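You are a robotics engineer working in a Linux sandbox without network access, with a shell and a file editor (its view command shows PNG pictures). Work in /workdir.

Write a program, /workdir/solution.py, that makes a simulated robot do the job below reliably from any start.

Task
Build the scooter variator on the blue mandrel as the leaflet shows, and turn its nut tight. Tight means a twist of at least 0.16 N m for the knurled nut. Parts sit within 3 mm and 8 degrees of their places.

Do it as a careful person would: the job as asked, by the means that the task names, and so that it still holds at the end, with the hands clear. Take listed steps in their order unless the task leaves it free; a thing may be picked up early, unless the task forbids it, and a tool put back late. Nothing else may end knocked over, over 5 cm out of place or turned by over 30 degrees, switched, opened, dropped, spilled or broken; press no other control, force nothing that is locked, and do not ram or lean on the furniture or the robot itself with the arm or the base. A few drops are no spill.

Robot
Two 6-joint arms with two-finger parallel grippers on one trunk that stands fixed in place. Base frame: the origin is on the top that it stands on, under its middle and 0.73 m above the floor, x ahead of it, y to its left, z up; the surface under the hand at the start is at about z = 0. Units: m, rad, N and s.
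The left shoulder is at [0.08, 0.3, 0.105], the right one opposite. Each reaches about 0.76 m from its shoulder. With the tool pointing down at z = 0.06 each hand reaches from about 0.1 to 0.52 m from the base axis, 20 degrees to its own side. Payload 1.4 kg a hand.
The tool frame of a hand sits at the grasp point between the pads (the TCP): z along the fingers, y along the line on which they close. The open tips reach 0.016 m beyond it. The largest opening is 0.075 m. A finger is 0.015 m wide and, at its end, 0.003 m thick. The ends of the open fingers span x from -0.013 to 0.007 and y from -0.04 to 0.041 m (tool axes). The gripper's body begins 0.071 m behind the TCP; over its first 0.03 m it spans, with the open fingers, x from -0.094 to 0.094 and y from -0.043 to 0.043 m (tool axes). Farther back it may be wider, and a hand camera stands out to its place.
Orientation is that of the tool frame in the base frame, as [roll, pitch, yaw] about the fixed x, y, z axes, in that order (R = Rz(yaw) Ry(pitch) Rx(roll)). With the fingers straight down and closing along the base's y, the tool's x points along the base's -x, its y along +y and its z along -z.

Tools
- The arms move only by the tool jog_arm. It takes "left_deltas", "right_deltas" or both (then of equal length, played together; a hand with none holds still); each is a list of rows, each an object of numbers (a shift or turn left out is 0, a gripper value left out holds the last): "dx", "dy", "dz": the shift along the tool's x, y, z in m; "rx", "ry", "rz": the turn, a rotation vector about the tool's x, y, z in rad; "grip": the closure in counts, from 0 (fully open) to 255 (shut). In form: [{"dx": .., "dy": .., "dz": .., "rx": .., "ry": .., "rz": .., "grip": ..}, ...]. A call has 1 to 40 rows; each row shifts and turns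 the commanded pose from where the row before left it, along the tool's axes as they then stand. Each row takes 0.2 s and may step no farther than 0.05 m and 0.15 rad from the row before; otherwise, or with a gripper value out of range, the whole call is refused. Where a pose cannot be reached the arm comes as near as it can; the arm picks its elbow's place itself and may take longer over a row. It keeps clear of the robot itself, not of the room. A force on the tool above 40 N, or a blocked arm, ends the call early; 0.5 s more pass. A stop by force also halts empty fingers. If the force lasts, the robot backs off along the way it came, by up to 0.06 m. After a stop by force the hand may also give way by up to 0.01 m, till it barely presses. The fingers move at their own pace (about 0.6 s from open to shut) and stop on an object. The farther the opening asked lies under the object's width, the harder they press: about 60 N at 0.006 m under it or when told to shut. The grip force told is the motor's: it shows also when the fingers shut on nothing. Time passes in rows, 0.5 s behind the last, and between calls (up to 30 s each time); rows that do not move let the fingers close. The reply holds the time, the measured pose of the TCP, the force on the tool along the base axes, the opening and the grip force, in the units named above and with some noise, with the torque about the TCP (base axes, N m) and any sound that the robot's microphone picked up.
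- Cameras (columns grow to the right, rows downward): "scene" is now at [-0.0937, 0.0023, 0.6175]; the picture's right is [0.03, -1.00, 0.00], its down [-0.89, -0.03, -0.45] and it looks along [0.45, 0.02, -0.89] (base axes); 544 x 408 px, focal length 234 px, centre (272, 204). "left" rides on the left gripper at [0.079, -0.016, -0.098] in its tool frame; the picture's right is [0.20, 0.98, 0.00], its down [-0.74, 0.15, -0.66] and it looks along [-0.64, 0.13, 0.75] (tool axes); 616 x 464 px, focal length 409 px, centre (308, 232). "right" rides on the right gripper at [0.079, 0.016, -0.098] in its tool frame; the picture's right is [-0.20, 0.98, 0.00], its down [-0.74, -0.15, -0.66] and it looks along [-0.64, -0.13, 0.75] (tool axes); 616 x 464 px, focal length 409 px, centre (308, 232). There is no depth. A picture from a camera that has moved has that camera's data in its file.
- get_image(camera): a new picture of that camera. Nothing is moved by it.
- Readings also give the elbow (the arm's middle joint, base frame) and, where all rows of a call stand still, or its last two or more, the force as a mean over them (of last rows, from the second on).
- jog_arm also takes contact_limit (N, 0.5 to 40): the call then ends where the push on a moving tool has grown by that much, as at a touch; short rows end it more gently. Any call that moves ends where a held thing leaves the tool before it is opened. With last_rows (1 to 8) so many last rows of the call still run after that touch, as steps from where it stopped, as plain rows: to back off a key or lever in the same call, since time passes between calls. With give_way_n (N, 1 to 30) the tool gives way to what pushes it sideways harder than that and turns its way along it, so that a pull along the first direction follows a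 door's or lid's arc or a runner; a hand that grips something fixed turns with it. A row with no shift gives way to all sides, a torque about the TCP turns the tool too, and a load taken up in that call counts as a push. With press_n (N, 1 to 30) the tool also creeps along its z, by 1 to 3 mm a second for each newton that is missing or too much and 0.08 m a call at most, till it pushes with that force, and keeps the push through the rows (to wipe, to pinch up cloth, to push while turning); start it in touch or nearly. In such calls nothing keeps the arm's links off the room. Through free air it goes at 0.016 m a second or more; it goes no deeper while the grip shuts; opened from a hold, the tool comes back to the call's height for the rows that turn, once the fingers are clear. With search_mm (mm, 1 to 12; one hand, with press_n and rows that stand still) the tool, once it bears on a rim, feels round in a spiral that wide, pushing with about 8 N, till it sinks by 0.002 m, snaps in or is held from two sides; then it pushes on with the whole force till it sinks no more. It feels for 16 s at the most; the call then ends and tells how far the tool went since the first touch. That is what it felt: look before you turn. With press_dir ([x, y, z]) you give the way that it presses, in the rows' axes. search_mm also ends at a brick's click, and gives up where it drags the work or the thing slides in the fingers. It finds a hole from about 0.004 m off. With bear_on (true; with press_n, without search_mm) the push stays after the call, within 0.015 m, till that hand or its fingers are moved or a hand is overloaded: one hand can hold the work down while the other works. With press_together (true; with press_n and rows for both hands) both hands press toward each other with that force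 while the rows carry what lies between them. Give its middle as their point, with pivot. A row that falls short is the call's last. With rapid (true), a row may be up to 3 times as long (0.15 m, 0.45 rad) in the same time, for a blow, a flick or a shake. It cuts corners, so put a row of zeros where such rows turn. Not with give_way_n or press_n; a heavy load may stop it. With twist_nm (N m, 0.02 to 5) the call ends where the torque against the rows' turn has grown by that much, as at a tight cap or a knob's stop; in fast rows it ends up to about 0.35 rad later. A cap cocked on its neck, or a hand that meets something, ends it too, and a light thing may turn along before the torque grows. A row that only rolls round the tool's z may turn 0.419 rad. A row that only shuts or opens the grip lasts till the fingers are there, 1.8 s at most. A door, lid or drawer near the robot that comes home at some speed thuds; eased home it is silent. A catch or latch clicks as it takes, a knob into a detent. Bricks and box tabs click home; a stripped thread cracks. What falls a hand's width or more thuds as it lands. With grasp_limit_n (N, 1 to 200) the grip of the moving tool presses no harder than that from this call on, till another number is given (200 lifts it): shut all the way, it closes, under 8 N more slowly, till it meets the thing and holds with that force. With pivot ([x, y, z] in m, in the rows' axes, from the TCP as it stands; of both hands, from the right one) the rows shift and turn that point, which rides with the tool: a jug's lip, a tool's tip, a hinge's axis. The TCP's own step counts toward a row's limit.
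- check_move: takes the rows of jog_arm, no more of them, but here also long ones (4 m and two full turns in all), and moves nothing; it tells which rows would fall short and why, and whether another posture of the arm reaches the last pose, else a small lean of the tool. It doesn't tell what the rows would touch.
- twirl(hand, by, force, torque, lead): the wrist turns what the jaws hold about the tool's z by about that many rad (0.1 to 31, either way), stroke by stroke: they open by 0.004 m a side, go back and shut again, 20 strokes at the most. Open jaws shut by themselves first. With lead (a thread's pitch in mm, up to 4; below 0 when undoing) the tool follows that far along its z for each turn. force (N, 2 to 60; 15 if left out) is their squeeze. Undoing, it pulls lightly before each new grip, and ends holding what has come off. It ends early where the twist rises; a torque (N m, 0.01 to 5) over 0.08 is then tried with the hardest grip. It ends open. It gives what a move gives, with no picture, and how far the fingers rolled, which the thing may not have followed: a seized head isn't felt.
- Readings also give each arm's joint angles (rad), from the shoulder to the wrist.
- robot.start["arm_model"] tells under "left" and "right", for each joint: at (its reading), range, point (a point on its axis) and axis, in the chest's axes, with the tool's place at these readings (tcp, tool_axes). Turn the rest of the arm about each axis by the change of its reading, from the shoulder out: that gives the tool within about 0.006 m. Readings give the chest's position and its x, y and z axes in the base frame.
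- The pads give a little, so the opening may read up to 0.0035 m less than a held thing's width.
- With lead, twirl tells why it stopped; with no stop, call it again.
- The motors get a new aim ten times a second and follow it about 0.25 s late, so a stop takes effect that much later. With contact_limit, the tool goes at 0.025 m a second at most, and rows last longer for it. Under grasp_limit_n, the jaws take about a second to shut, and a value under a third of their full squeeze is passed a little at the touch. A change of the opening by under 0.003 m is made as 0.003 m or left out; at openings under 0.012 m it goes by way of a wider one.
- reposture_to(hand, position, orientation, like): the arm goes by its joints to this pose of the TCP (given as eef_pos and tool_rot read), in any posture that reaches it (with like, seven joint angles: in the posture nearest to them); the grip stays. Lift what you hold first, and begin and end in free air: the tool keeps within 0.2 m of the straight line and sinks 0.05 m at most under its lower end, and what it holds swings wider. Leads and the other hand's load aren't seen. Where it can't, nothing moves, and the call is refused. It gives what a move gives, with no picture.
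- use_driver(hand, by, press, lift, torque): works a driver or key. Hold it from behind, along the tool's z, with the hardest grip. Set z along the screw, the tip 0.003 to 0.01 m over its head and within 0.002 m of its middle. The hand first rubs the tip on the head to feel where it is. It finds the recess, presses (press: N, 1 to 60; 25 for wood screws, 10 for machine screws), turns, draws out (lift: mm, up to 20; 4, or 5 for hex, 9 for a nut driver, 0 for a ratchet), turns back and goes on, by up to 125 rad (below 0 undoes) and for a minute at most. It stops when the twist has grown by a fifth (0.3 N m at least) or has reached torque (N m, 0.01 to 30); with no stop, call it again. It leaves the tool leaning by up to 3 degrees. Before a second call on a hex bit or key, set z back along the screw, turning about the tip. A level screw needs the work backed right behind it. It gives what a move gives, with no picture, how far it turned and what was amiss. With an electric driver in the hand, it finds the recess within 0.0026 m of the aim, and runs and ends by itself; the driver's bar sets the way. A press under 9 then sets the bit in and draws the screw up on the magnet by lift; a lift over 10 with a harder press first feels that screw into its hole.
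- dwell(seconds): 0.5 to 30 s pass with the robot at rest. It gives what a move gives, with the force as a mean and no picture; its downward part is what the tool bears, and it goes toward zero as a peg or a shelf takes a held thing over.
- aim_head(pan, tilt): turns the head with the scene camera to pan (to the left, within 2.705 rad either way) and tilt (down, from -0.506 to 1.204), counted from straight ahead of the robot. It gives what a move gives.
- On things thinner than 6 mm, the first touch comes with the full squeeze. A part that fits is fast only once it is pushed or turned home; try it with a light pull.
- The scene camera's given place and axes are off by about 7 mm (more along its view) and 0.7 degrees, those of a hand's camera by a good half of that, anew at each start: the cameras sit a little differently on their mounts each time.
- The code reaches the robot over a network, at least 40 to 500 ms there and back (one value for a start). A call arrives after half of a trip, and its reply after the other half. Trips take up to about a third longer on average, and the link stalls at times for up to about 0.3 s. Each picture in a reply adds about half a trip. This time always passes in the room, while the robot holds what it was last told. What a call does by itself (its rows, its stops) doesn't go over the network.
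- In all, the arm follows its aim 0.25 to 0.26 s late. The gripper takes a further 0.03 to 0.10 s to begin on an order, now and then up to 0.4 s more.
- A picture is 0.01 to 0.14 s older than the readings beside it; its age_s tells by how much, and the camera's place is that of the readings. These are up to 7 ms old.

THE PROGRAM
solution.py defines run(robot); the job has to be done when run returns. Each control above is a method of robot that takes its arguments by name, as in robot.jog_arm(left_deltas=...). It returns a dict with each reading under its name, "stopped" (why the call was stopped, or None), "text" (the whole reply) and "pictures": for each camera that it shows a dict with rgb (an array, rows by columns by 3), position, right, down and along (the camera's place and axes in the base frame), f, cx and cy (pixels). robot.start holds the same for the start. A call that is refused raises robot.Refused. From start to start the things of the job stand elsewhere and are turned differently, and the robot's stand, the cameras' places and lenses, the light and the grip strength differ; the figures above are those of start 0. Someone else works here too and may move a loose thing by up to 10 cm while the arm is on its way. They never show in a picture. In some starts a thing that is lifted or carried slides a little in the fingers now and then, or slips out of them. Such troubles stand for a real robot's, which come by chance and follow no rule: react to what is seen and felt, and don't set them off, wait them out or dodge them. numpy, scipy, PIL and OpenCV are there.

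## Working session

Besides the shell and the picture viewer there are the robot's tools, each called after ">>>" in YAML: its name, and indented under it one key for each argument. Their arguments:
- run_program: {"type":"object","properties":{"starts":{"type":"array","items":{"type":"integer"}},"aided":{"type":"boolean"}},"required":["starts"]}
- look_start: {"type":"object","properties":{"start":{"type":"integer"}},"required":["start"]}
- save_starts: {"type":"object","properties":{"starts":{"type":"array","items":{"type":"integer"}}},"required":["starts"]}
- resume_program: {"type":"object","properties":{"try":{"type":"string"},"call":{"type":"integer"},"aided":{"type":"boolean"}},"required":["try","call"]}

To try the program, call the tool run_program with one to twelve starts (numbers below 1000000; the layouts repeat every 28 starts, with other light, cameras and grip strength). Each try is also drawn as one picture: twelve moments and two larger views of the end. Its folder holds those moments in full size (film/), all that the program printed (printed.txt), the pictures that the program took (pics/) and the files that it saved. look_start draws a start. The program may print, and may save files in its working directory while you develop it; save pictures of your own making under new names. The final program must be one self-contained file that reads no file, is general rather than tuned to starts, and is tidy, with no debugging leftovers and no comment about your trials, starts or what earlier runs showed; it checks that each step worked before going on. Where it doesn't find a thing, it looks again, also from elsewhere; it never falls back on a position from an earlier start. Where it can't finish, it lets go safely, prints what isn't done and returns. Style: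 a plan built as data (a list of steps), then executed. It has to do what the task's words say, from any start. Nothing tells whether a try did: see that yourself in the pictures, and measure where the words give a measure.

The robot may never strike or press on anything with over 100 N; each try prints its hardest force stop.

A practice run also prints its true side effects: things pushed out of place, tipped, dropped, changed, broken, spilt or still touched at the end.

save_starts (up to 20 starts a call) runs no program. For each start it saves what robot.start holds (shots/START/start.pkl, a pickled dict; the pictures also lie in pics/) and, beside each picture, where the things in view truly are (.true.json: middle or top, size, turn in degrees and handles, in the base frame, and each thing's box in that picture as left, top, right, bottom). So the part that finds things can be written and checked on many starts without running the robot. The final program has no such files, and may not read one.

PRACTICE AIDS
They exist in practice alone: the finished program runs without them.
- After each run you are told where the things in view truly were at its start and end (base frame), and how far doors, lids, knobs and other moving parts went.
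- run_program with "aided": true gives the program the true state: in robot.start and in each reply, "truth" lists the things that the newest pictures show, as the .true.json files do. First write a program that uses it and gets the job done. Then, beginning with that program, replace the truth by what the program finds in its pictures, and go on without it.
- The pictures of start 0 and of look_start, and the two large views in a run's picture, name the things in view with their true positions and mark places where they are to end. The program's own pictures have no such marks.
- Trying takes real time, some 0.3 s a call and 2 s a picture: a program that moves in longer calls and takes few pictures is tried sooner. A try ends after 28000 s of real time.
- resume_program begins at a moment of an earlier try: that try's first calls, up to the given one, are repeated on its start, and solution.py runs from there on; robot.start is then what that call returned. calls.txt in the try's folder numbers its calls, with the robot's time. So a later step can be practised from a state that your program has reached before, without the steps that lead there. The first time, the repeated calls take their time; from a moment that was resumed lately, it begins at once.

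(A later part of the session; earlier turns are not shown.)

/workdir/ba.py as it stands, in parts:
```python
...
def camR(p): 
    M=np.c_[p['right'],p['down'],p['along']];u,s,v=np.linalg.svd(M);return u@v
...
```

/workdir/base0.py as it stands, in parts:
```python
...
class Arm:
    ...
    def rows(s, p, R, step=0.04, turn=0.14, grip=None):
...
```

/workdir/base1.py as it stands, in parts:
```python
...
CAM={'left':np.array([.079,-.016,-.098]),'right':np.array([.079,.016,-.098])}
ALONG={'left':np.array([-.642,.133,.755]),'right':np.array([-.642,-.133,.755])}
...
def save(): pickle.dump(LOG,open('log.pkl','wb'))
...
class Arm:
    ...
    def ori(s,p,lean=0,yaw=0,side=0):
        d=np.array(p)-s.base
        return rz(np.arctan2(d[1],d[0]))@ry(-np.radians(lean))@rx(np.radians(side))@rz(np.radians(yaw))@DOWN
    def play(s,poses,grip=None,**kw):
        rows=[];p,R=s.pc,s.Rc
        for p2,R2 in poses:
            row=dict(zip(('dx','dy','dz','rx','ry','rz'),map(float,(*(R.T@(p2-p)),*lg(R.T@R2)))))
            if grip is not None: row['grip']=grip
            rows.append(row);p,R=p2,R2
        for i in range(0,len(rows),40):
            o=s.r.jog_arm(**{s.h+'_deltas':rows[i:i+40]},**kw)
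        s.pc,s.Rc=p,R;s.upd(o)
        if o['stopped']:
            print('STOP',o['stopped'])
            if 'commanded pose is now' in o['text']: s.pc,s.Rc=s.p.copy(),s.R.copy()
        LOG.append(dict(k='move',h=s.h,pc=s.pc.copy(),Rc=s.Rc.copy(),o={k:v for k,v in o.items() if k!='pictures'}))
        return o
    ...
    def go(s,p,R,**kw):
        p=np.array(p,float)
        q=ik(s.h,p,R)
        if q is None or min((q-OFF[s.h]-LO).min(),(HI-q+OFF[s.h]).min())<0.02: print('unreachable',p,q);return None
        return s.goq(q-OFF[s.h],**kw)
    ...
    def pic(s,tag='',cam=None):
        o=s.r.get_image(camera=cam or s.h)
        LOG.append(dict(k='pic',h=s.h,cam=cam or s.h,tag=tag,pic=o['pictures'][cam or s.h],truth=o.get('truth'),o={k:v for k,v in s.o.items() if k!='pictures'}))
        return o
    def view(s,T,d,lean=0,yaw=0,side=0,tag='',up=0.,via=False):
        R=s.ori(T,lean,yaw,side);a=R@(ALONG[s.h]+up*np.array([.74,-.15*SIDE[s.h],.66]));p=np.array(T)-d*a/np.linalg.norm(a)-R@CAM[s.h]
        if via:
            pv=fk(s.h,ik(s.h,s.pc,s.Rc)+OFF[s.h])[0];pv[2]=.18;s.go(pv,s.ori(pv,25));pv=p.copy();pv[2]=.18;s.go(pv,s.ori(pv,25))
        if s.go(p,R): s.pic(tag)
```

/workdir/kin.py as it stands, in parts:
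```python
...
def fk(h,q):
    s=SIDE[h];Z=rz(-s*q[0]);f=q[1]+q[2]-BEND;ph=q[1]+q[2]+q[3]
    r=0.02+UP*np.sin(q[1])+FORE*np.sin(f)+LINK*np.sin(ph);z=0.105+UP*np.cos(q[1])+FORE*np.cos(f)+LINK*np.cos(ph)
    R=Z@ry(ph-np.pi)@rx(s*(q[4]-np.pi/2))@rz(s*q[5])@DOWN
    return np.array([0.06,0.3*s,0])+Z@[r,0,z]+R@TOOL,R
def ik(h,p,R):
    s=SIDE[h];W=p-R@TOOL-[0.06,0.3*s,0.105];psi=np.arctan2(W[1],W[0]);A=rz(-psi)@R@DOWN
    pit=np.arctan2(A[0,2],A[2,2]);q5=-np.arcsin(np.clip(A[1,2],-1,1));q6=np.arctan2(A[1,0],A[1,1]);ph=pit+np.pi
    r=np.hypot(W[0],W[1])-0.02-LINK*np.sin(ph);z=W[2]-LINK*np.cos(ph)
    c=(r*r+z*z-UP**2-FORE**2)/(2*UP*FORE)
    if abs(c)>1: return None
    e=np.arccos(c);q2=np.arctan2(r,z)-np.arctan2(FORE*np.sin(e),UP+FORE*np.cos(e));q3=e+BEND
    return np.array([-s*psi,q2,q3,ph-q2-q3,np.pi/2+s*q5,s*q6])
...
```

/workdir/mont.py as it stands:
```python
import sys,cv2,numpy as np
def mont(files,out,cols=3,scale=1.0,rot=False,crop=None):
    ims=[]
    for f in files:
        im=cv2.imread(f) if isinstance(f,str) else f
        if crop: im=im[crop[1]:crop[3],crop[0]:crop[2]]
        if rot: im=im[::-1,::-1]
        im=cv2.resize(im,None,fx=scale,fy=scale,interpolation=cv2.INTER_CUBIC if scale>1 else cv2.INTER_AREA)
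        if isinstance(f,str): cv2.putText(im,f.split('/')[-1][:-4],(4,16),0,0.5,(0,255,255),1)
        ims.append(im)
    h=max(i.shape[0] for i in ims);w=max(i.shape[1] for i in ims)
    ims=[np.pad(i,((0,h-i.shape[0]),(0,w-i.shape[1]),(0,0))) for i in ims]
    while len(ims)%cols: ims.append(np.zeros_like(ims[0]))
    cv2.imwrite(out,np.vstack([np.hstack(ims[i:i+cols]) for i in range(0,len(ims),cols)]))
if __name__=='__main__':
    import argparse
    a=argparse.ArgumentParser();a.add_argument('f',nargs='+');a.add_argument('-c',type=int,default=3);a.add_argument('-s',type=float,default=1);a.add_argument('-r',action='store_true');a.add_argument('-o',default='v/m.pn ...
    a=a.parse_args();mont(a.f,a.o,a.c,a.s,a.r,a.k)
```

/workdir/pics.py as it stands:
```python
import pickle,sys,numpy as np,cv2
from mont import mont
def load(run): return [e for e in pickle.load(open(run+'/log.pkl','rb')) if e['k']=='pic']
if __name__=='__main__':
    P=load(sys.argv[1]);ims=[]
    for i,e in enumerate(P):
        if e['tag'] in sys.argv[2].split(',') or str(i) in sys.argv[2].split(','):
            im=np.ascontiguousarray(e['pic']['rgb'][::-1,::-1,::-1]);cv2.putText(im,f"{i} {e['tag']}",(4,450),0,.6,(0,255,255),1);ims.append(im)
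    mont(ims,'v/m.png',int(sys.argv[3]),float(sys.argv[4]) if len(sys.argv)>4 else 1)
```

View /workdir/v/m.png

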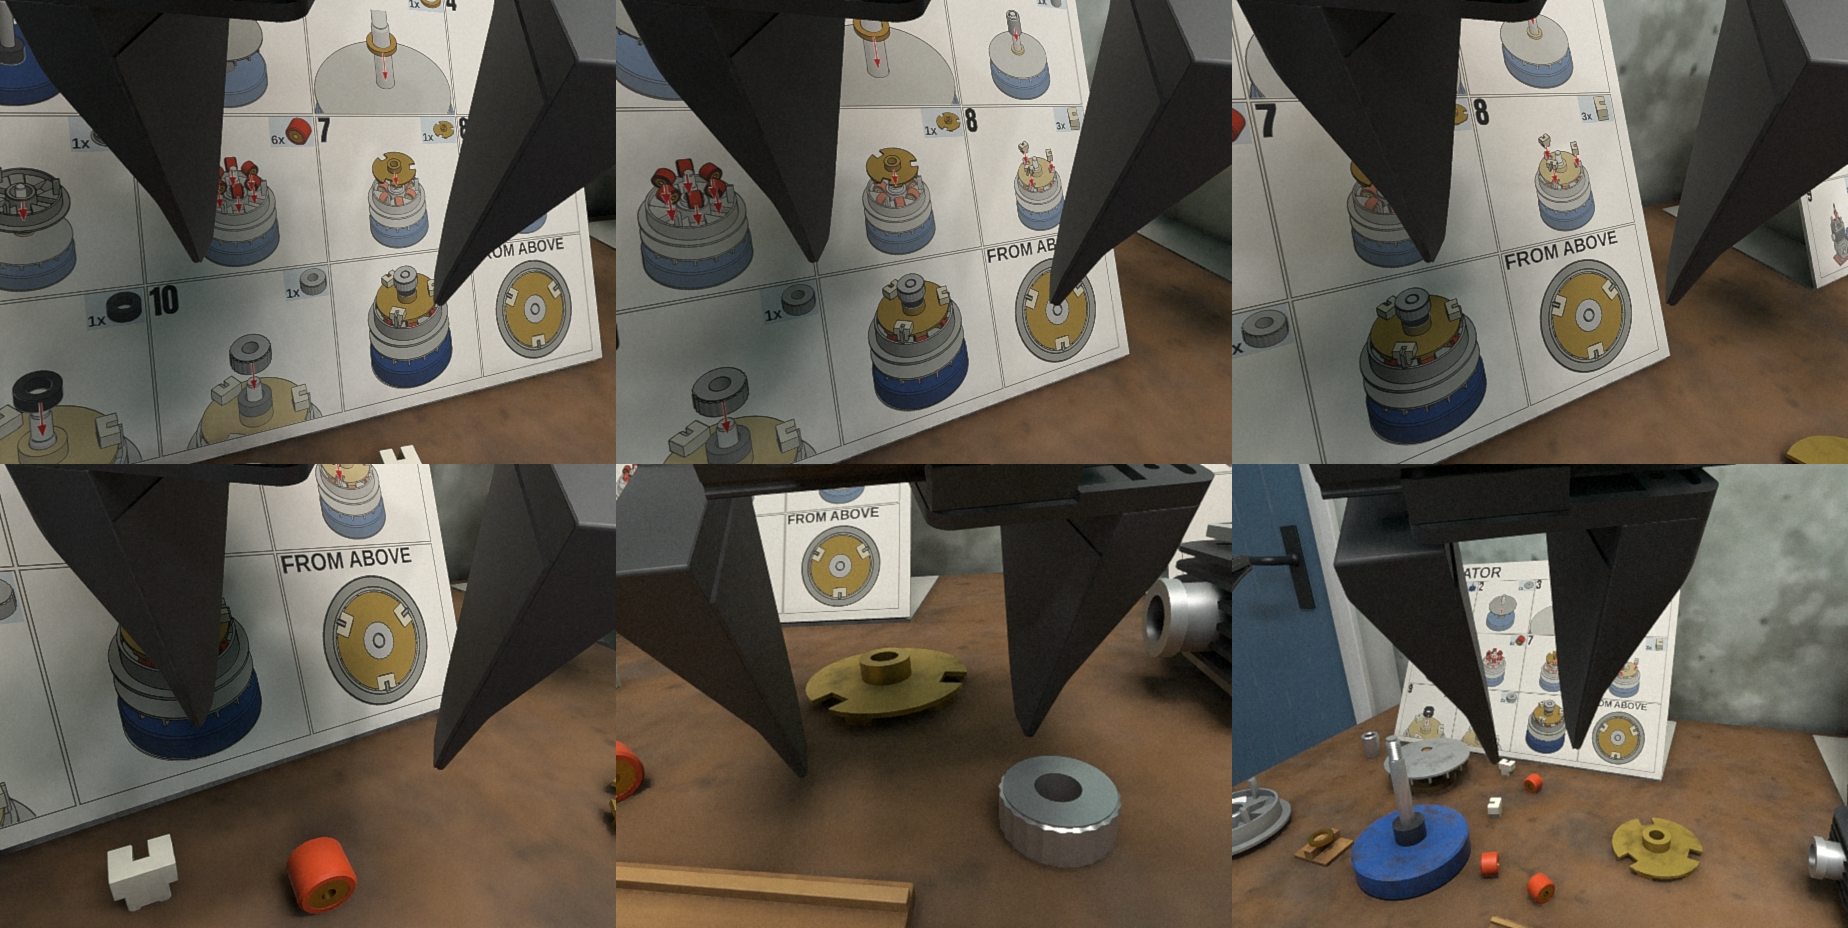

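View /workdir/v/n.png

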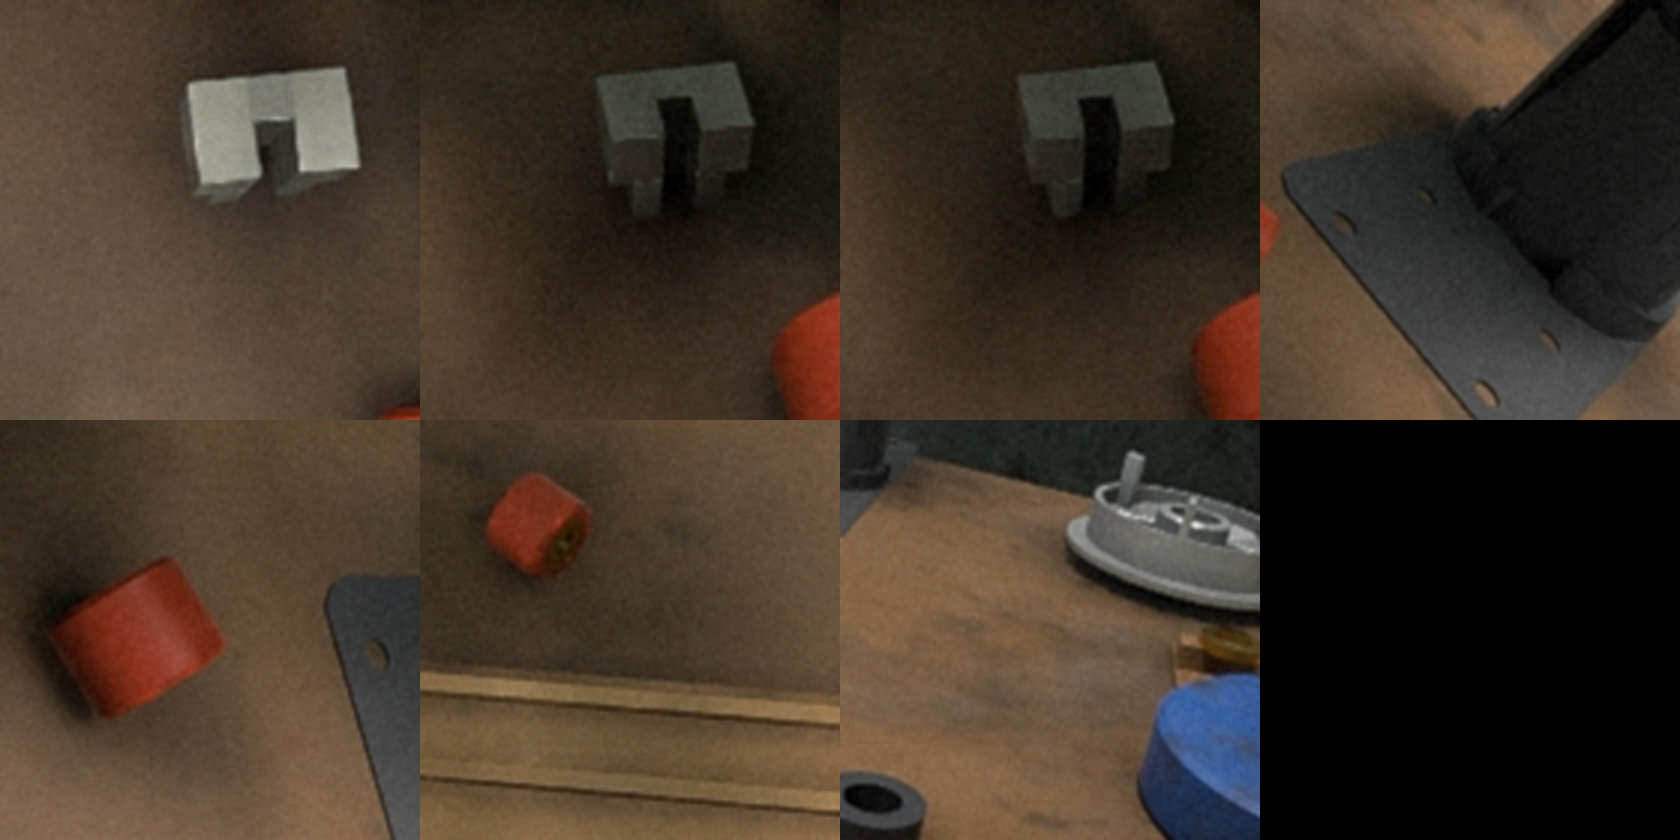

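```bash
cd /workdir; python3 - <<'E'
import pickle
from pics import *
L=pickle.load(open('runs/005_start0/log.pkl','rb'))
for i,e in enumerate(L):
    if e['k']=='move':
        o=e['o'];ex=[l for l in o['text'].split('\n') if not any(l.startswith(k) for k in ('clock','left_','right_','chest','head pan','left joints','right joints'))]
        if ex: print(i,e['h'],e['pc'].round(3),o[e['h']+'_eef_pos'],o[e['h']+'_joint angles'],ex,[k for k in o if k[:4] not in('left','righ','ches')])
P=load('runs/005_start0')
up=lambda i:np.ascontiguousarray((255*(P[i]['pic']['rgb'][::-1,::-1,::-1]/255)**.55).astype(np.uint8))
mont([up(i)[0:340,130:460] for i in (24,26,28)],'v/m.png',3,1.8)
E
```

```text
24 left [0.248 0.109 0.068] [0.2484, 0.1091, 0.068] [0.77, -0.087, 0.0, 2.128, 0.815, 1.545, 0.035] ['stops so far: 1, the hardest at 40 N', 'stopped in row 6 (left hand): the force on the tool passed its limit at 40 N (the readings are from after the stop); the commanded pose is now the measured one'] ['stopped', 'text', 'clock', 'head pan, tilt', 'stops so far', 'stopped in row 6 (left hand)']
26 left [0.247 0.11  0.187] [0.2479, 0.104, 0.1807] [0.81, -0.258, 0.0, 1.854, 1.063, 1.585, 0.031] ['stops so far: 1, the hardest at 40 N'] ['stopped', 'text', 'clock', 'head pan, tilt', 'stops so far']
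27 left [0.218 0.07  0.187] [0.2164, 0.0686, 0.1866] [0.981, -0.239, 0.0, 1.82, 1.063, 1.587, 0.031] ['stops so far: 1, the hardest at 40 N'] ['stopped', 'text', 'clock', 'head pan, tilt', 'stops so far']
28 left [0.218 0.07  0.115] [0.2157, 0.0702, 0.1168] [0.99, -0.396, 0.0, 2.257, 0.646, 1.606, 0.04] ['stops so far: 1, the hardest at 40 N'] ['stopped', 'text', 'clock', 'head pan, tilt', 'stops so far']
30 left [0.23  0.059 0.134] [0.2281, 0.0556, 0.1346] [0.988, -0.473, 0.0, 2.32, 0.478, 1.614, 0.035] ['stops so far: 1, the hardest at 40 N'] ['stopped', 'text', 'clock', 'head pan, tilt', 'stops so far']
32 left [0.241 0.043 0.158] [0.241, 0.0409, 0.1573] [0.963, 0.283, 0.0, 1.363, 1.422, 1.583, 0.023] ['stops so far: 1, the hardest at 40 N'] ['stopped', 'text', 'clock', 'head pan, tilt', 'stops so far']
34 left [0.241 0.044 0.187] [0.241, 0.0419, 0.1859] [0.97, -0.079, 0.0, 1.682, 1.07, 1.6, 0.028] ['stops so far: 1, the hardest at 40 N'] ['stopped', 'text', 'clock', 'head pan, tilt', 'stops so far']
35 left [0.446 0.084 0.187] [0.445, 0.0797, 0.1909] [0.527, 0.398, 0.0, 1.121, 1.11, 1.595, 0.009] ['stops so far: 1, the hardest at 40 N'] ['stopped', 'text', 'clock', 'head pan, tilt', 'stops so far']
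36 left [0.447 0.083 0.152] [0.4425, 0.0823, 0.163] [0.527, 0.421, 0.0, 1.183, 1.086, 1.6, 0.021] ['stops so far: 1, the hardest at 40 N'] ['stopped', 'text', 'clock', 'head pan, tilt', 'stops so far']
38 left [0.444 0.018 0.152] [0.4441, 0.0167, 0.1578] [0.644, 0.585, 0.0, 0.958, 1.134, 1.599, 0.021] ['stops so far: 1, the hardest at 40 N'] ['stopped', 'text', 'clock', 'head pan, tilt', 'stops so far']
40 left [ 0.441 -0.038  0.152] [0.4421, -0.0414, 0.1553] [0.737, 0.85, 0.0, 0.508, 1.323, 1.599, 0.023] ['stops so far: 1, the hardest at 40 N'] ['stopped', 'text', 'clock', 'head pan, tilt', 'stops so far']
42 left [ 0.441 -0.039  0.092] [0.4375, -0.0382, 0.0743] [0.738, 0.77, 0.0, 0.967, 1.011, 1.599, 0.023] ['stops so far: 1, the hardest at 40 N'] ['stopped', 'text', 'clock', 'head pan, tilt', 'stops so far']
44 left [0.269 0.354 0.204] [0.2808, 0.3495, 0.2105] [-0.197, -0.271, 0.0, 1.71, 1.349, 1.609, 0.024] ['stops so far: 1, the hardest at 40 N'] ['stopped', 'text', 'clock', 'head pan, tilt', 'stops so far']
45 right [ 0.398 -0.293  0.171] [0.3967, -0.2928, 0.1692] [0.012, 0.129, 0.0, 1.506, 1.185, 1.559, 0.017] ['stops so far: 1, the hardest at 40 N'] ['stopped', 'text', 'clock', 'head pan, tilt', 'stops so far']
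46 right [ 0.335 -0.199  0.171] [0.3386, -0.1947, 0.1699] [0.351, -0.03, 0.0, 1.672, 1.166, 1.557, 0.009] ['stops so far: 1, the hardest at 40 N'] ['stopped', 'text', 'clock', 'head pan, tilt', 'stops so far']
47 right [ 0.284 -0.214  0.022] [0.2822, -0.2137, 0.0194] [0.363, -0.169, 0.0, 2.405, 0.59, 1.571, 0.038] ['stops so far: 1, the hardest at 40 N'] ['stopped', 'text', 'clock', 'head pan, tilt', 'stops so far']
49 right [ 0.286 -0.213  0.171] [0.2886, -0.2123, 0.1647] [0.358, -0.23, 0.0, 1.864, 1.175, 1.567, 0.026] ['stops so far: 1, the hardest at 40 N'] ['stopped', 'text', 'clock', 'head pan, tilt', 'stops so far']
50 right [ 0.114 -0.145  0.17 ] [0.1156, -0.1377, 0.1733] [1.222, -0.527, 0.0, 2.014, 1.286, 1.55, 0.0] ['stops so far: 1, the hardest at 40 N'] ['stopped', 'text', 'clock', 'head pan, tilt', 'stops so far']
51 right [ 0.115 -0.142  0.045] [0.1157, -0.1427, 0.0442] [1.23, 0.475, 0.0, 1.909, 1.438, 1.581, 0.035] ['stops so far: 1, the hardest at 40 N'] ['stopped', 'text', 'clock', 'head pan, tilt', 'stops so far']
53 right [ 0.105 -0.164  0.032] [0.1064, -0.1651, 0.0344] [1.23, -0.133, 0.0, 2.349, 1.052, 1.573, 0.033] ['stops so far: 1, the hardest at 40 N'] ['stopped', 'text', 'clock', 'head pan, tilt', 'stops so far']
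55 right [ 0.145 -0.161  0.022] [0.1058, -0.1644, 0.034] [1.237, -0.133, 0.0, 2.351, 1.049, 1.573, 0.035] ["right hand out of reach, approached as far as the arm can: row 1 (row 1: the arm would meet the robot's body; short by 0.007 m and 0.14 rad)", 'stops so far: 1, the hardest at 40 N'] ['stopped', 'text', 'clock', 'head pan, tilt', 'stops so far']
57 right [ 0.092 -0.125  0.022] [0.0662, -0.1419, 0.0605] [1.131, 0.358, 0.0, 2.035, 1.656, 1.452, 1.833] ['right hand out of reach, approached as far as the arm can: row 18 (row 18: joint 6 at its end (1 is at the shoulder); short by 0.005 m and 0.14 rad)', 'stops so far: 1, the hardest at 40 N'] ['stopped', 'text', 'clock', 'head pan, tilt', 'stops so far']
59 right [ 0.087 -0.149  0.031] [0.077, -0.1434, 0.0552] [1.051, 0.375, 0.0, 2.047, 1.525, 1.438, 1.22] ['stops so far: 1, the hardest at 40 N'] ['stopped', 'text', 'clock', 'head pan, tilt', 'stops so far']
61 right [ 0.086 -0.146  0.17 ] [0.1536, -0.0955, 0.1382] [0.895, 0.127, 0.0, 1.724, 1.491, 1.311, 0.283] ['stops so far: 1, the hardest at 40 N'] ['stopped', 'text', 'clock', 'head pan, tilt', 'stops so far']
62 right [ 0.228 -0.263  0.17 ] [0.1836, -0.1354, 0.1333] [0.723, 0.098, 0.0, 1.773, 1.511, 1.422, 0.403] ['right hand out of reach, approached as far as the arm can: row 3 (row 3: joint 4 at its end (1 is at the shoulder); short by 0.007 m and 0.035 rad)', 'stops so far: 1, the hardest at 40 N'] ['stopped', 'text', 'clock', 'head pan, tilt', 'stops so far']
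63 right [ 0.232 -0.262  0.055] [0.1826, -0.1404, 0.1302] [0.71, 0.103, 0.0, 1.791, 1.517, 1.428, 0.41] ['right hand out of reach, approached as far as the arm can: row 1 (row 1: joint 4 at its end (1 is at the shoulder); short by 0.006 m and 0.07 rad)', 'stops so far: 1, the hardest at 40 N'] ['stopped', 'text', 'clock', 'head pan, tilt', 'stops so far']
65 right [ 0.231 -0.292  0.019] [0.1909, -0.1702, 0.0926] [0.768, -0.667, 0.0, 2.423, 0.984, 1.33, -1.059] ['stops so far: 1, the hardest at 40 N'] ['stopped', 'text', 'clock', 'head pan, tilt', 'stops so far']
67 right [ 0.235 -0.293  0.17 ] [0.1501, -0.1838, 0.2215] [1.293, -0.682, 0.0, 1.92, 1.487, 2.108, 0.934] ['right hand out of reach, approached as far as the arm can: row 14 (row 14: joint 4 at its end (1 is at the shoulder); short by 0.01 m and 0.105 rad)', 'stops so far: 1, the hardest at 40 N'] ['stopped', 'text', 'clock', 'head pan, tilt', 'stops so far']
68 right [ 0.152 -0.054  0.171] [0.0734, -0.012, 0.2288] [1.785, -0.042, 0.0, 1.508, 1.353, 2.129, 0.375] ["right hand out of reach, approached as far as the arm can: row 9 (row 9: the arm would meet the robot's body; short by 0.031 m and 0.122 rad)", 'stops so far: 1, the hardest at 40 N'] ['stopped', 'text', 'clock', 'head pan, tilt', 'stops so far']
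69 right [ 0.152 -0.054  0.171] [0.0731, -0.0084, 0.2282] [1.785, -0.035, 0.0, 1.508, 1.34, 2.129, 0.363] ['stops so far: 1, the hardest at 40 N'] ['stopped', 'text', 'clock', 'head pan, tilt', 'stops so far']
70 right [ 0.257 -0.201  0.17 ] [0.1627, -0.1174, 0.2382] [1.318, -0.469, 0.0, 1.785, 1.33, 2.051, 0.634] ['stops so far: 1, the hardest at 40 N'] ['stopped', 'text', 'clock', 'head pan, tilt', 'stops so far']
71 right [ 0.255 -0.205  0.036] [0.2043, -0.1153, 0.1143] [1.108, -0.302, 0.0, 2.136, 1.086, 1.611, -1.175] ['stops so far: 1, the hardest at 40 N'] ['stopped', 'text', 'clock', 'head pan, tilt', 'stops so far']
73 right [ 0.23  -0.266  0.195] [0.1519, -0.1814, 0.2206] [1.084, -0.539, 0.0, 1.82, 1.506, 1.834, 0.426] ['right hand out of reach, approached as far as the arm can: row 13 (row 13: joint 4 at its end (1 is at the shoulder); short by 0.004 m and 0.035 rad)', 'stops so far: 1, the hardest at 40 N'] ['stopped', 'text', 'clock', 'head pan, tilt', 'stops so far']
74 right [ 0.23  -0.266  0.195] [0.1511, -0.1823, 0.2206] [1.082, -0.539, 0.0, 1.819, 1.511, 1.836, 0.445] ['stops so far: 1, the hardest at 40 N'] ['stopped', 'text', 'clock', 'head pan, tilt', 'stops so far']
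76 right [ 0.23  -0.266  0.195] [0.1516, -0.1827, 0.2211] [1.089, -0.541, 0.0, 1.819, 1.513, 1.848, 0.457] ['stops so far: 1, the hardest at 40 N'] ['stopped', 'text', 'clock', 'head pan, tilt', 'stops so far']
78 right [ 0.23  -0.266  0.195] [0.1516, -0.1829, 0.2213] [1.089, -0.541, 0.0, 1.819, 1.513, 1.85, 0.457] ['stops so far: 1, the hardest at 40 N'] ['stopped', 'text', 'clock', 'head pan, tilt', 'stops so far']
80 right [ 0.23  -0.266  0.195] [0.1516, -0.183, 0.2215] [1.091, -0.539, 0.0, 1.817, 1.517, 1.85, 0.459] ['stops so far: 1, the hardest at 40 N'] ['stopped', 'text', 'clock', 'head pan, tilt', 'stops so far']
82 right [ 0.23  -0.266  0.195] [0.1518, -0.1832, 0.2216] [1.087, -0.541, 0.0, 1.817, 1.517, 1.848, 0.459] ['stops so far: 1, the hardest at 40 N'] ['stopped', 'text', 'clock', 'head pan, tilt', 'stops so far']
```

View /workdir/v/m.png

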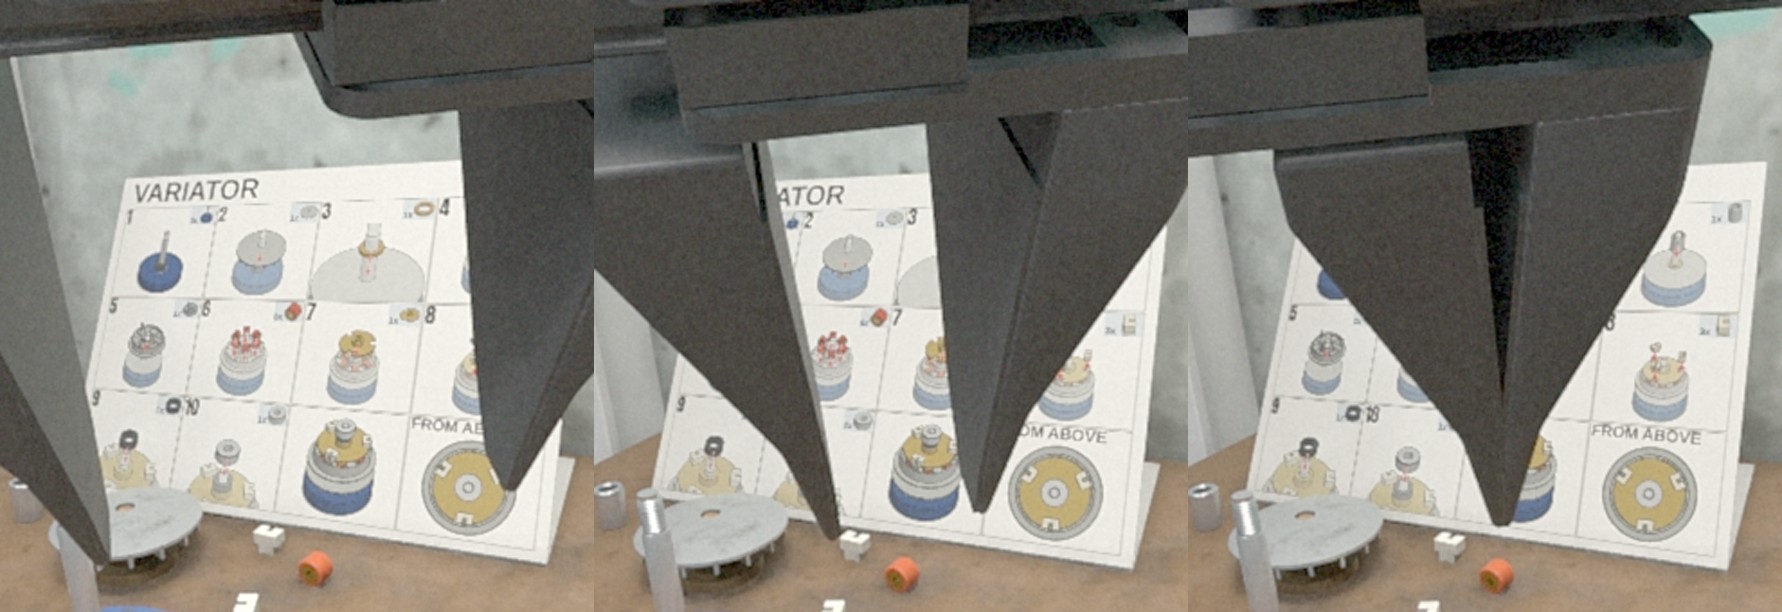

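```bash
cd /workdir; python3 - <<'E'
s=open('base1.py').read()
s=s.replace("""        for i in range(0,len(rows),40):
""","""        t=s.r.check_move(**{s.h+'_deltas':rows[:40]})['text']
        if 'every row' not in t: print('SKIP',p,t[:150]);return None
        for i in range(0,len(rows),40):
""")
open('base1.py','w').write(s)
E
cat kin.py base1.py > solution.py; cat >> solution.py <<'E'
def frame(z,y):
    z=np.array(z,float);z/=np.linalg.norm(z);x=np.cross(y,z);x/=np.linalg.norm(x);return np.c_[x,np.cross(z,x),z]
def run(robot):
    t0=time.time()
    L = Arm(robot, 'left'); R = Arm(robot, 'right')
    p=np.array([.3,-.25,.2]);R.go(p,R.ori(p,25))
    G=np.array([.36,-.08,.21]);L.view(G+[-.02,-.02,.04],.30,55,0,tag='g0',via=True)
    for yaw,g in ((0,0),(-50,0),(40,0),(40,255),(-50,255)):
        R.go(G,R.ori(G,25,yaw),grip=g);R.pic('gr');L.pic('g')
    R.go(p,R.ori(p,25),grip=0)
    p=np.array([.25,.3,.2]);L.go(p,L.ori(p,25))
    # low side views, closing line upright
    def side(A,T,az,d,z,tag,sg):
        a=np.radians(az);Rt=frame([np.cos(a),np.sin(a),-.35],[0,0,sg]);v=Rt@ALONG[A.h];p=np.array(T)-d*v-Rt@CAM[A.h];p[2]=z
        if A.go(p+[0,0,.13],Rt) and A.go(p,Rt): A.pic(tag);A.go(p+[0,0,.13],Rt)
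    for sg in (1,-1):
        side(R,[.359,-.176,0],5,.18,.025,'ramp',sg);p=np.array([.25,-.25,.2]);R.go(p,R.ori(p,25))
    T=[.359,-.176,.008];R.view(T,.19,0,-80,-30,tag='ramp',via=True);R.view(T,.19,0,80,30,tag='ramp',via=True);R.view(T,.2,-10,0,0,tag='ramp',via=True)
    T=[.361,.0,.008];R.view(T,.16,15,0,tag='slide',via=True);R.view(T,.16,5,-50,0,tag='slide',via=True);R.view(T,.16,10,-80,35,tag='slide',via=True)
    p=np.array([.25,-.25,.2]);R.go(p,R.ori(p,25))
    T=[.237,.26,.025];L.view(T,.19,-5,80,30,tag='sl',via=True);L.view(T,.19,-5,-80,-30,tag='sl',via=True);L.view(T,.19,-15,0,0,tag='sl',via=True);L.view(T,.19,0,70,-15,tag='sl',via=True)
    T=[.402,.12,.036];L.view(T,.2,52,0,tag='fp',via=True);L.view(T,.2,5,0,tag='fp',via=True)
    p=np.array([.25,.3,.2]);L.go(p,L.ori(p,25))
    o=robot.reposture_to(hand='left',position=[.3,.3,.2],orientation=list(Rot.from_matrix(L.ori([.3,.3,.2],25)).as_euler('xyz')));print(o['text'][:200],o['text'][-100:])
    save();print(time.time()-t0)
E
```

```text
(no output)
```

>>> run_program:
  starts: [0]

```text
start 0: the program ran to its end; ended at 178 s after 130 calls; force stops 1, the hardest at 40 N; side effects: none; picture: runs/006_start0/film.png
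truly, at the start (base frame, m): blue mandrel middle [0.275, 0.045, 0.065], turned -90.0 degrees; finned fixed pulley middle [0.402, 0.12, 0.036], turned -93.0 degrees; brass shim middle [0.25, 0.141, 0.017], turned -88.0 degrees; steel boss middle [0.347, 0.294, 0.017], turned -45.0 degrees; sliding pulley middle [0.237, 0.26, 0.024], turned -3.0 degrees; orange roller middle [0.42, -0.02, 0.01], turned 79.0 degrees; orange roller middle [0.016, -0.137, 0.01], turned 27.0 degrees; orange roller middle [0.27, -0.094, 0.01], turned 146.0 degrees; orange roller middle [0.076, -0.026, 0.01], turned 45.0 degrees; orange roller middle [0.117, -0.163, 0.01], turned 153.0 degrees; orange roller middle [0.281, -0.038, 0.01], turned 26.0 degrees; gold ramp plate middle [0.359, -0.176, 0.009], turned 114.0 degrees; white slide middle [0.361, 0.0, 0.009], turned 108.0 degrees; white slide middle [0.116, -0.116, 0.009], turned -112.0 degrees; white slide middle [0.448, 0.03, 0.009], turned -6.0 degrees; dark spacer middle [0.153, -0.017, 0.005], turned 89.0 degrees
truly, at the end (base frame, m): blue mandrel middle [0.275, 0.045, 0.065], turned -90.0 degrees; finned fixed pulley middle [0.395, 0.124, 0.036], turned -103.0 degrees; brass shim middle [0.25, 0.141, 0.017], turned -88.0 degrees; steel boss middle [0.347, 0.294, 0.017], turned -45.0 degrees; sliding pulley middle [0.237, 0.26, 0.024], turned -3.0 degrees; orange roller middle [0.42, -0.02, 0.01], turned 79.0 degrees; orange roller middle [0.016, -0.137, 0.01], turned 27.0 degrees; orange roller middle [0.27, -0.094, 0.01], turned 146.0 degrees; orange roller middle [0.076, -0.026, 0.01], turned 45.0 degrees; orange roller middle [0.117, -0.163, 0.01], turned 153.0 degrees; orange roller middle [0.281, -0.038, 0.01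], turned 26.0 degrees; gold ramp plate middle [0.359, -0.176, 0.009], turned 114.0 degrees; white slide middle [0.349, -0.071, 0.009], turned 97.0 degrees; white slide middle [0.116, -0.116, 0.009], turned -112.0 degrees; white slide middle [0.448, 0.03, 0.009], turned -6.0 degrees; dark spacer middle [0.153, -0.017, 0.005], turned 89.0 degrees
unreachable [ 0.3228 -0.1425  0.025 ] [ 0.7367  0.2316  3.1481 -1.3949  2.1783  1.8166]
unreachable [ 0.3239 -0.2158  0.025 ] [ 0.8342  0.2023  3.1216 -1.3081  2.2669 -1.274 ]
STOP stopped in row 6 (right hand): the force on the tool passed its limit at 40 N (the readings are from after the stop); the commanded pose is now the measured one
clock: 178.3
left_eef_pos: [0.3003, 0.3012, 0.1956]
left_tool_rot: [3.128, 0.443, -3.136]
left_contact_force: [-4.2, -2.1, -7.8]
left_ft_torque: [0.07, -0.12, 0.1]
left_finger_gap: 0.075
left_grasp_fo 0.0, 1.0, 0.0], [0.0, 0.0, 1.0]]
head pan, tilt: [0.035, 1.107]
stops so far: 1, the hardest at 40 N
214.30300068855286
```

```bash
cd /workdir; cat > cal0.py <<'E'
import pickle,numpy as np,cv2
from kin import *
from ba import camR
S0=pickle.load(open('shots/0/start.pkl','rb'))
A={'left':dict(off=np.array([-70.21,0.12,8.66,63.07,-23.99,-13.58])/1e3,m=np.array([-1.97,2.92,3.45,-0.78,5.67,-0.74])/1e3),
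   'right':dict(off=np.array([62.43,7.21,-24.22,-77.13,-1.,-18.37])/1e3,m=np.array([0.32,-1.67,-6.09,0.36,4.01,0.1])/1e3)}
def given(h):
    c0=S0['pictures'][h];R0=Rot.from_euler('xyz',S0[h+'_tool_rot']).as_matrix();return R0.T@(c0['position']-S0[h+'_eef_pos']),R0.T@camR(c0)
def tool(e):
    h=e['cam'];mc,mR=given(h);R=camR(e['pic'])@mR.T;p=e['pic']['position']-R@mc;return fk(h,ik(h,p,R)+A[h]['off'])
def cam(e):
    h=e['cam'];mc,mR=given(h);p,R=tool(e);m=A[h]['m'];return p+R@(mc+m[:3]),R@Rot.from_rotvec(m[3:]).as_matrix()@mR
def proj(C,X):
    y=(np.asarray(X)-C[0])@C[1];return 409.3*y[...,:2]/y[...,2:]+[307.5,231.5]
def rect(e,o,ax,ay,half=(.08,.08),res=.0003,grid=.01,gam=.6):
    u=np.arange(-half[0],half[0],res);v=-np.arange(-half[1],half[1],res);U,V=np.meshgrid(u,v)
    uv=proj(e.get('C') or cam(e),np.array(o)+U[...,None]*ax+V[...,None]*ay).astype(np.float32)
    im=cv2.remap(e['pic']['rgb'][...,::-1].copy(),uv[...,0],uv[...,1],cv2.INTER_CUBIC);im=(255*(im/255)**gam).astype(np.uint8)
    if grid:
        for a in np.arange(-20,21)*grid:
            for b in np.arange(-20,21)*grid:
                if abs(a)<half[0] and abs(b)<half[1]: cv2.circle(im,(int(round((a+half[0])/res)),int(round((half[1]-b)/res))),3 if a==0 and b==0 else 1,(0,0,255) if round(a/grid)%5==0 or round(b/grid)%5==0 else (0,255,0),-1)
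    return im
E
python3 - <<'E'
from cal0 import *
from pics import *
P=load('runs/006_start0');print([(i,e['tag']) for i,e in enumerate(P)])
ims=[]
for i in (1,3,5,7,9):
    p,R=tool(P[i]);C=cam(P[i+1]);d=R.T@(p-C[0]);d/=np.linalg.norm(d);print(d.round(2))
    ax=R[:,0] if abs(d[1])>abs(d[0]) else R[:,1]
    ims.append(rect(P[i+1],p-R[:,2]*.05,ax,-R[:,2],(.12,.09),.0004))
mont(ims,'v/m.png',3)
E
```

```text
[(0, 'g0'), (1, 'gr'), (2, 'g'), (3, 'gr'), (4, 'g'), (5, 'gr'), (6, 'g'), (7, 'gr'), (8, 'g'), (9, 'gr'), (10, 'g'), (11, 'ramp'), (12, 'ramp'), (13, 'ramp'), (14, 'slide'), (15, 'slide'), (16, 'slide'), (17, 'sl'), (18, 'sl'), (19, 'sl'), (20, 'sl'), (21, 'fp'), (22, 'fp')]
[-0.13 -0.99  0.1 ]
[-0.84 -0.52  0.16]
[ 0.5  -0.86  0.11]
[ 0.51 -0.85  0.11]
[-0.84 -0.52  0.15]
```

View /workdir/v/m.png

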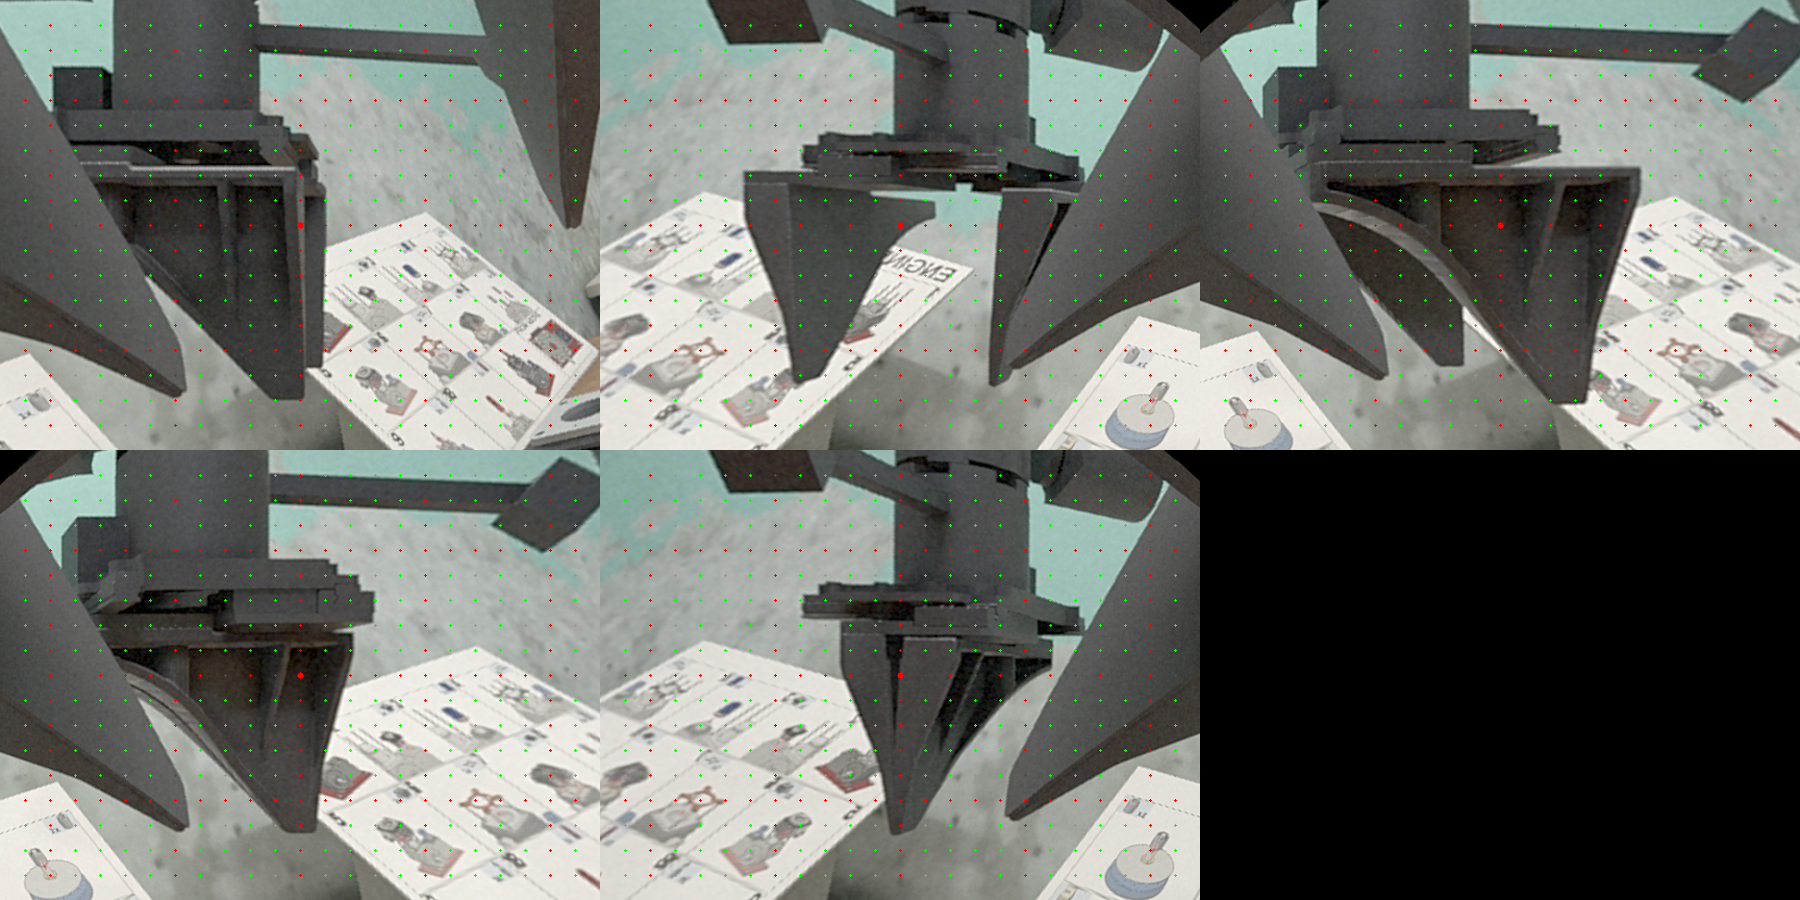

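```bash
cd /workdir; python3 - <<'E'
from cal0 import *
from pics import *
P=load('runs/006_start0')
up=lambda i:np.ascontiguousarray((255*(P[i]['pic']['rgb'][::-1,::-1,::-1]/255)**.8).astype(np.uint8))
mont([up(i)[90:390,140:470] for i in (11,12,21,17,18,19)],'v/m.png',3,1.8)
E
```

```text
(no output)
```

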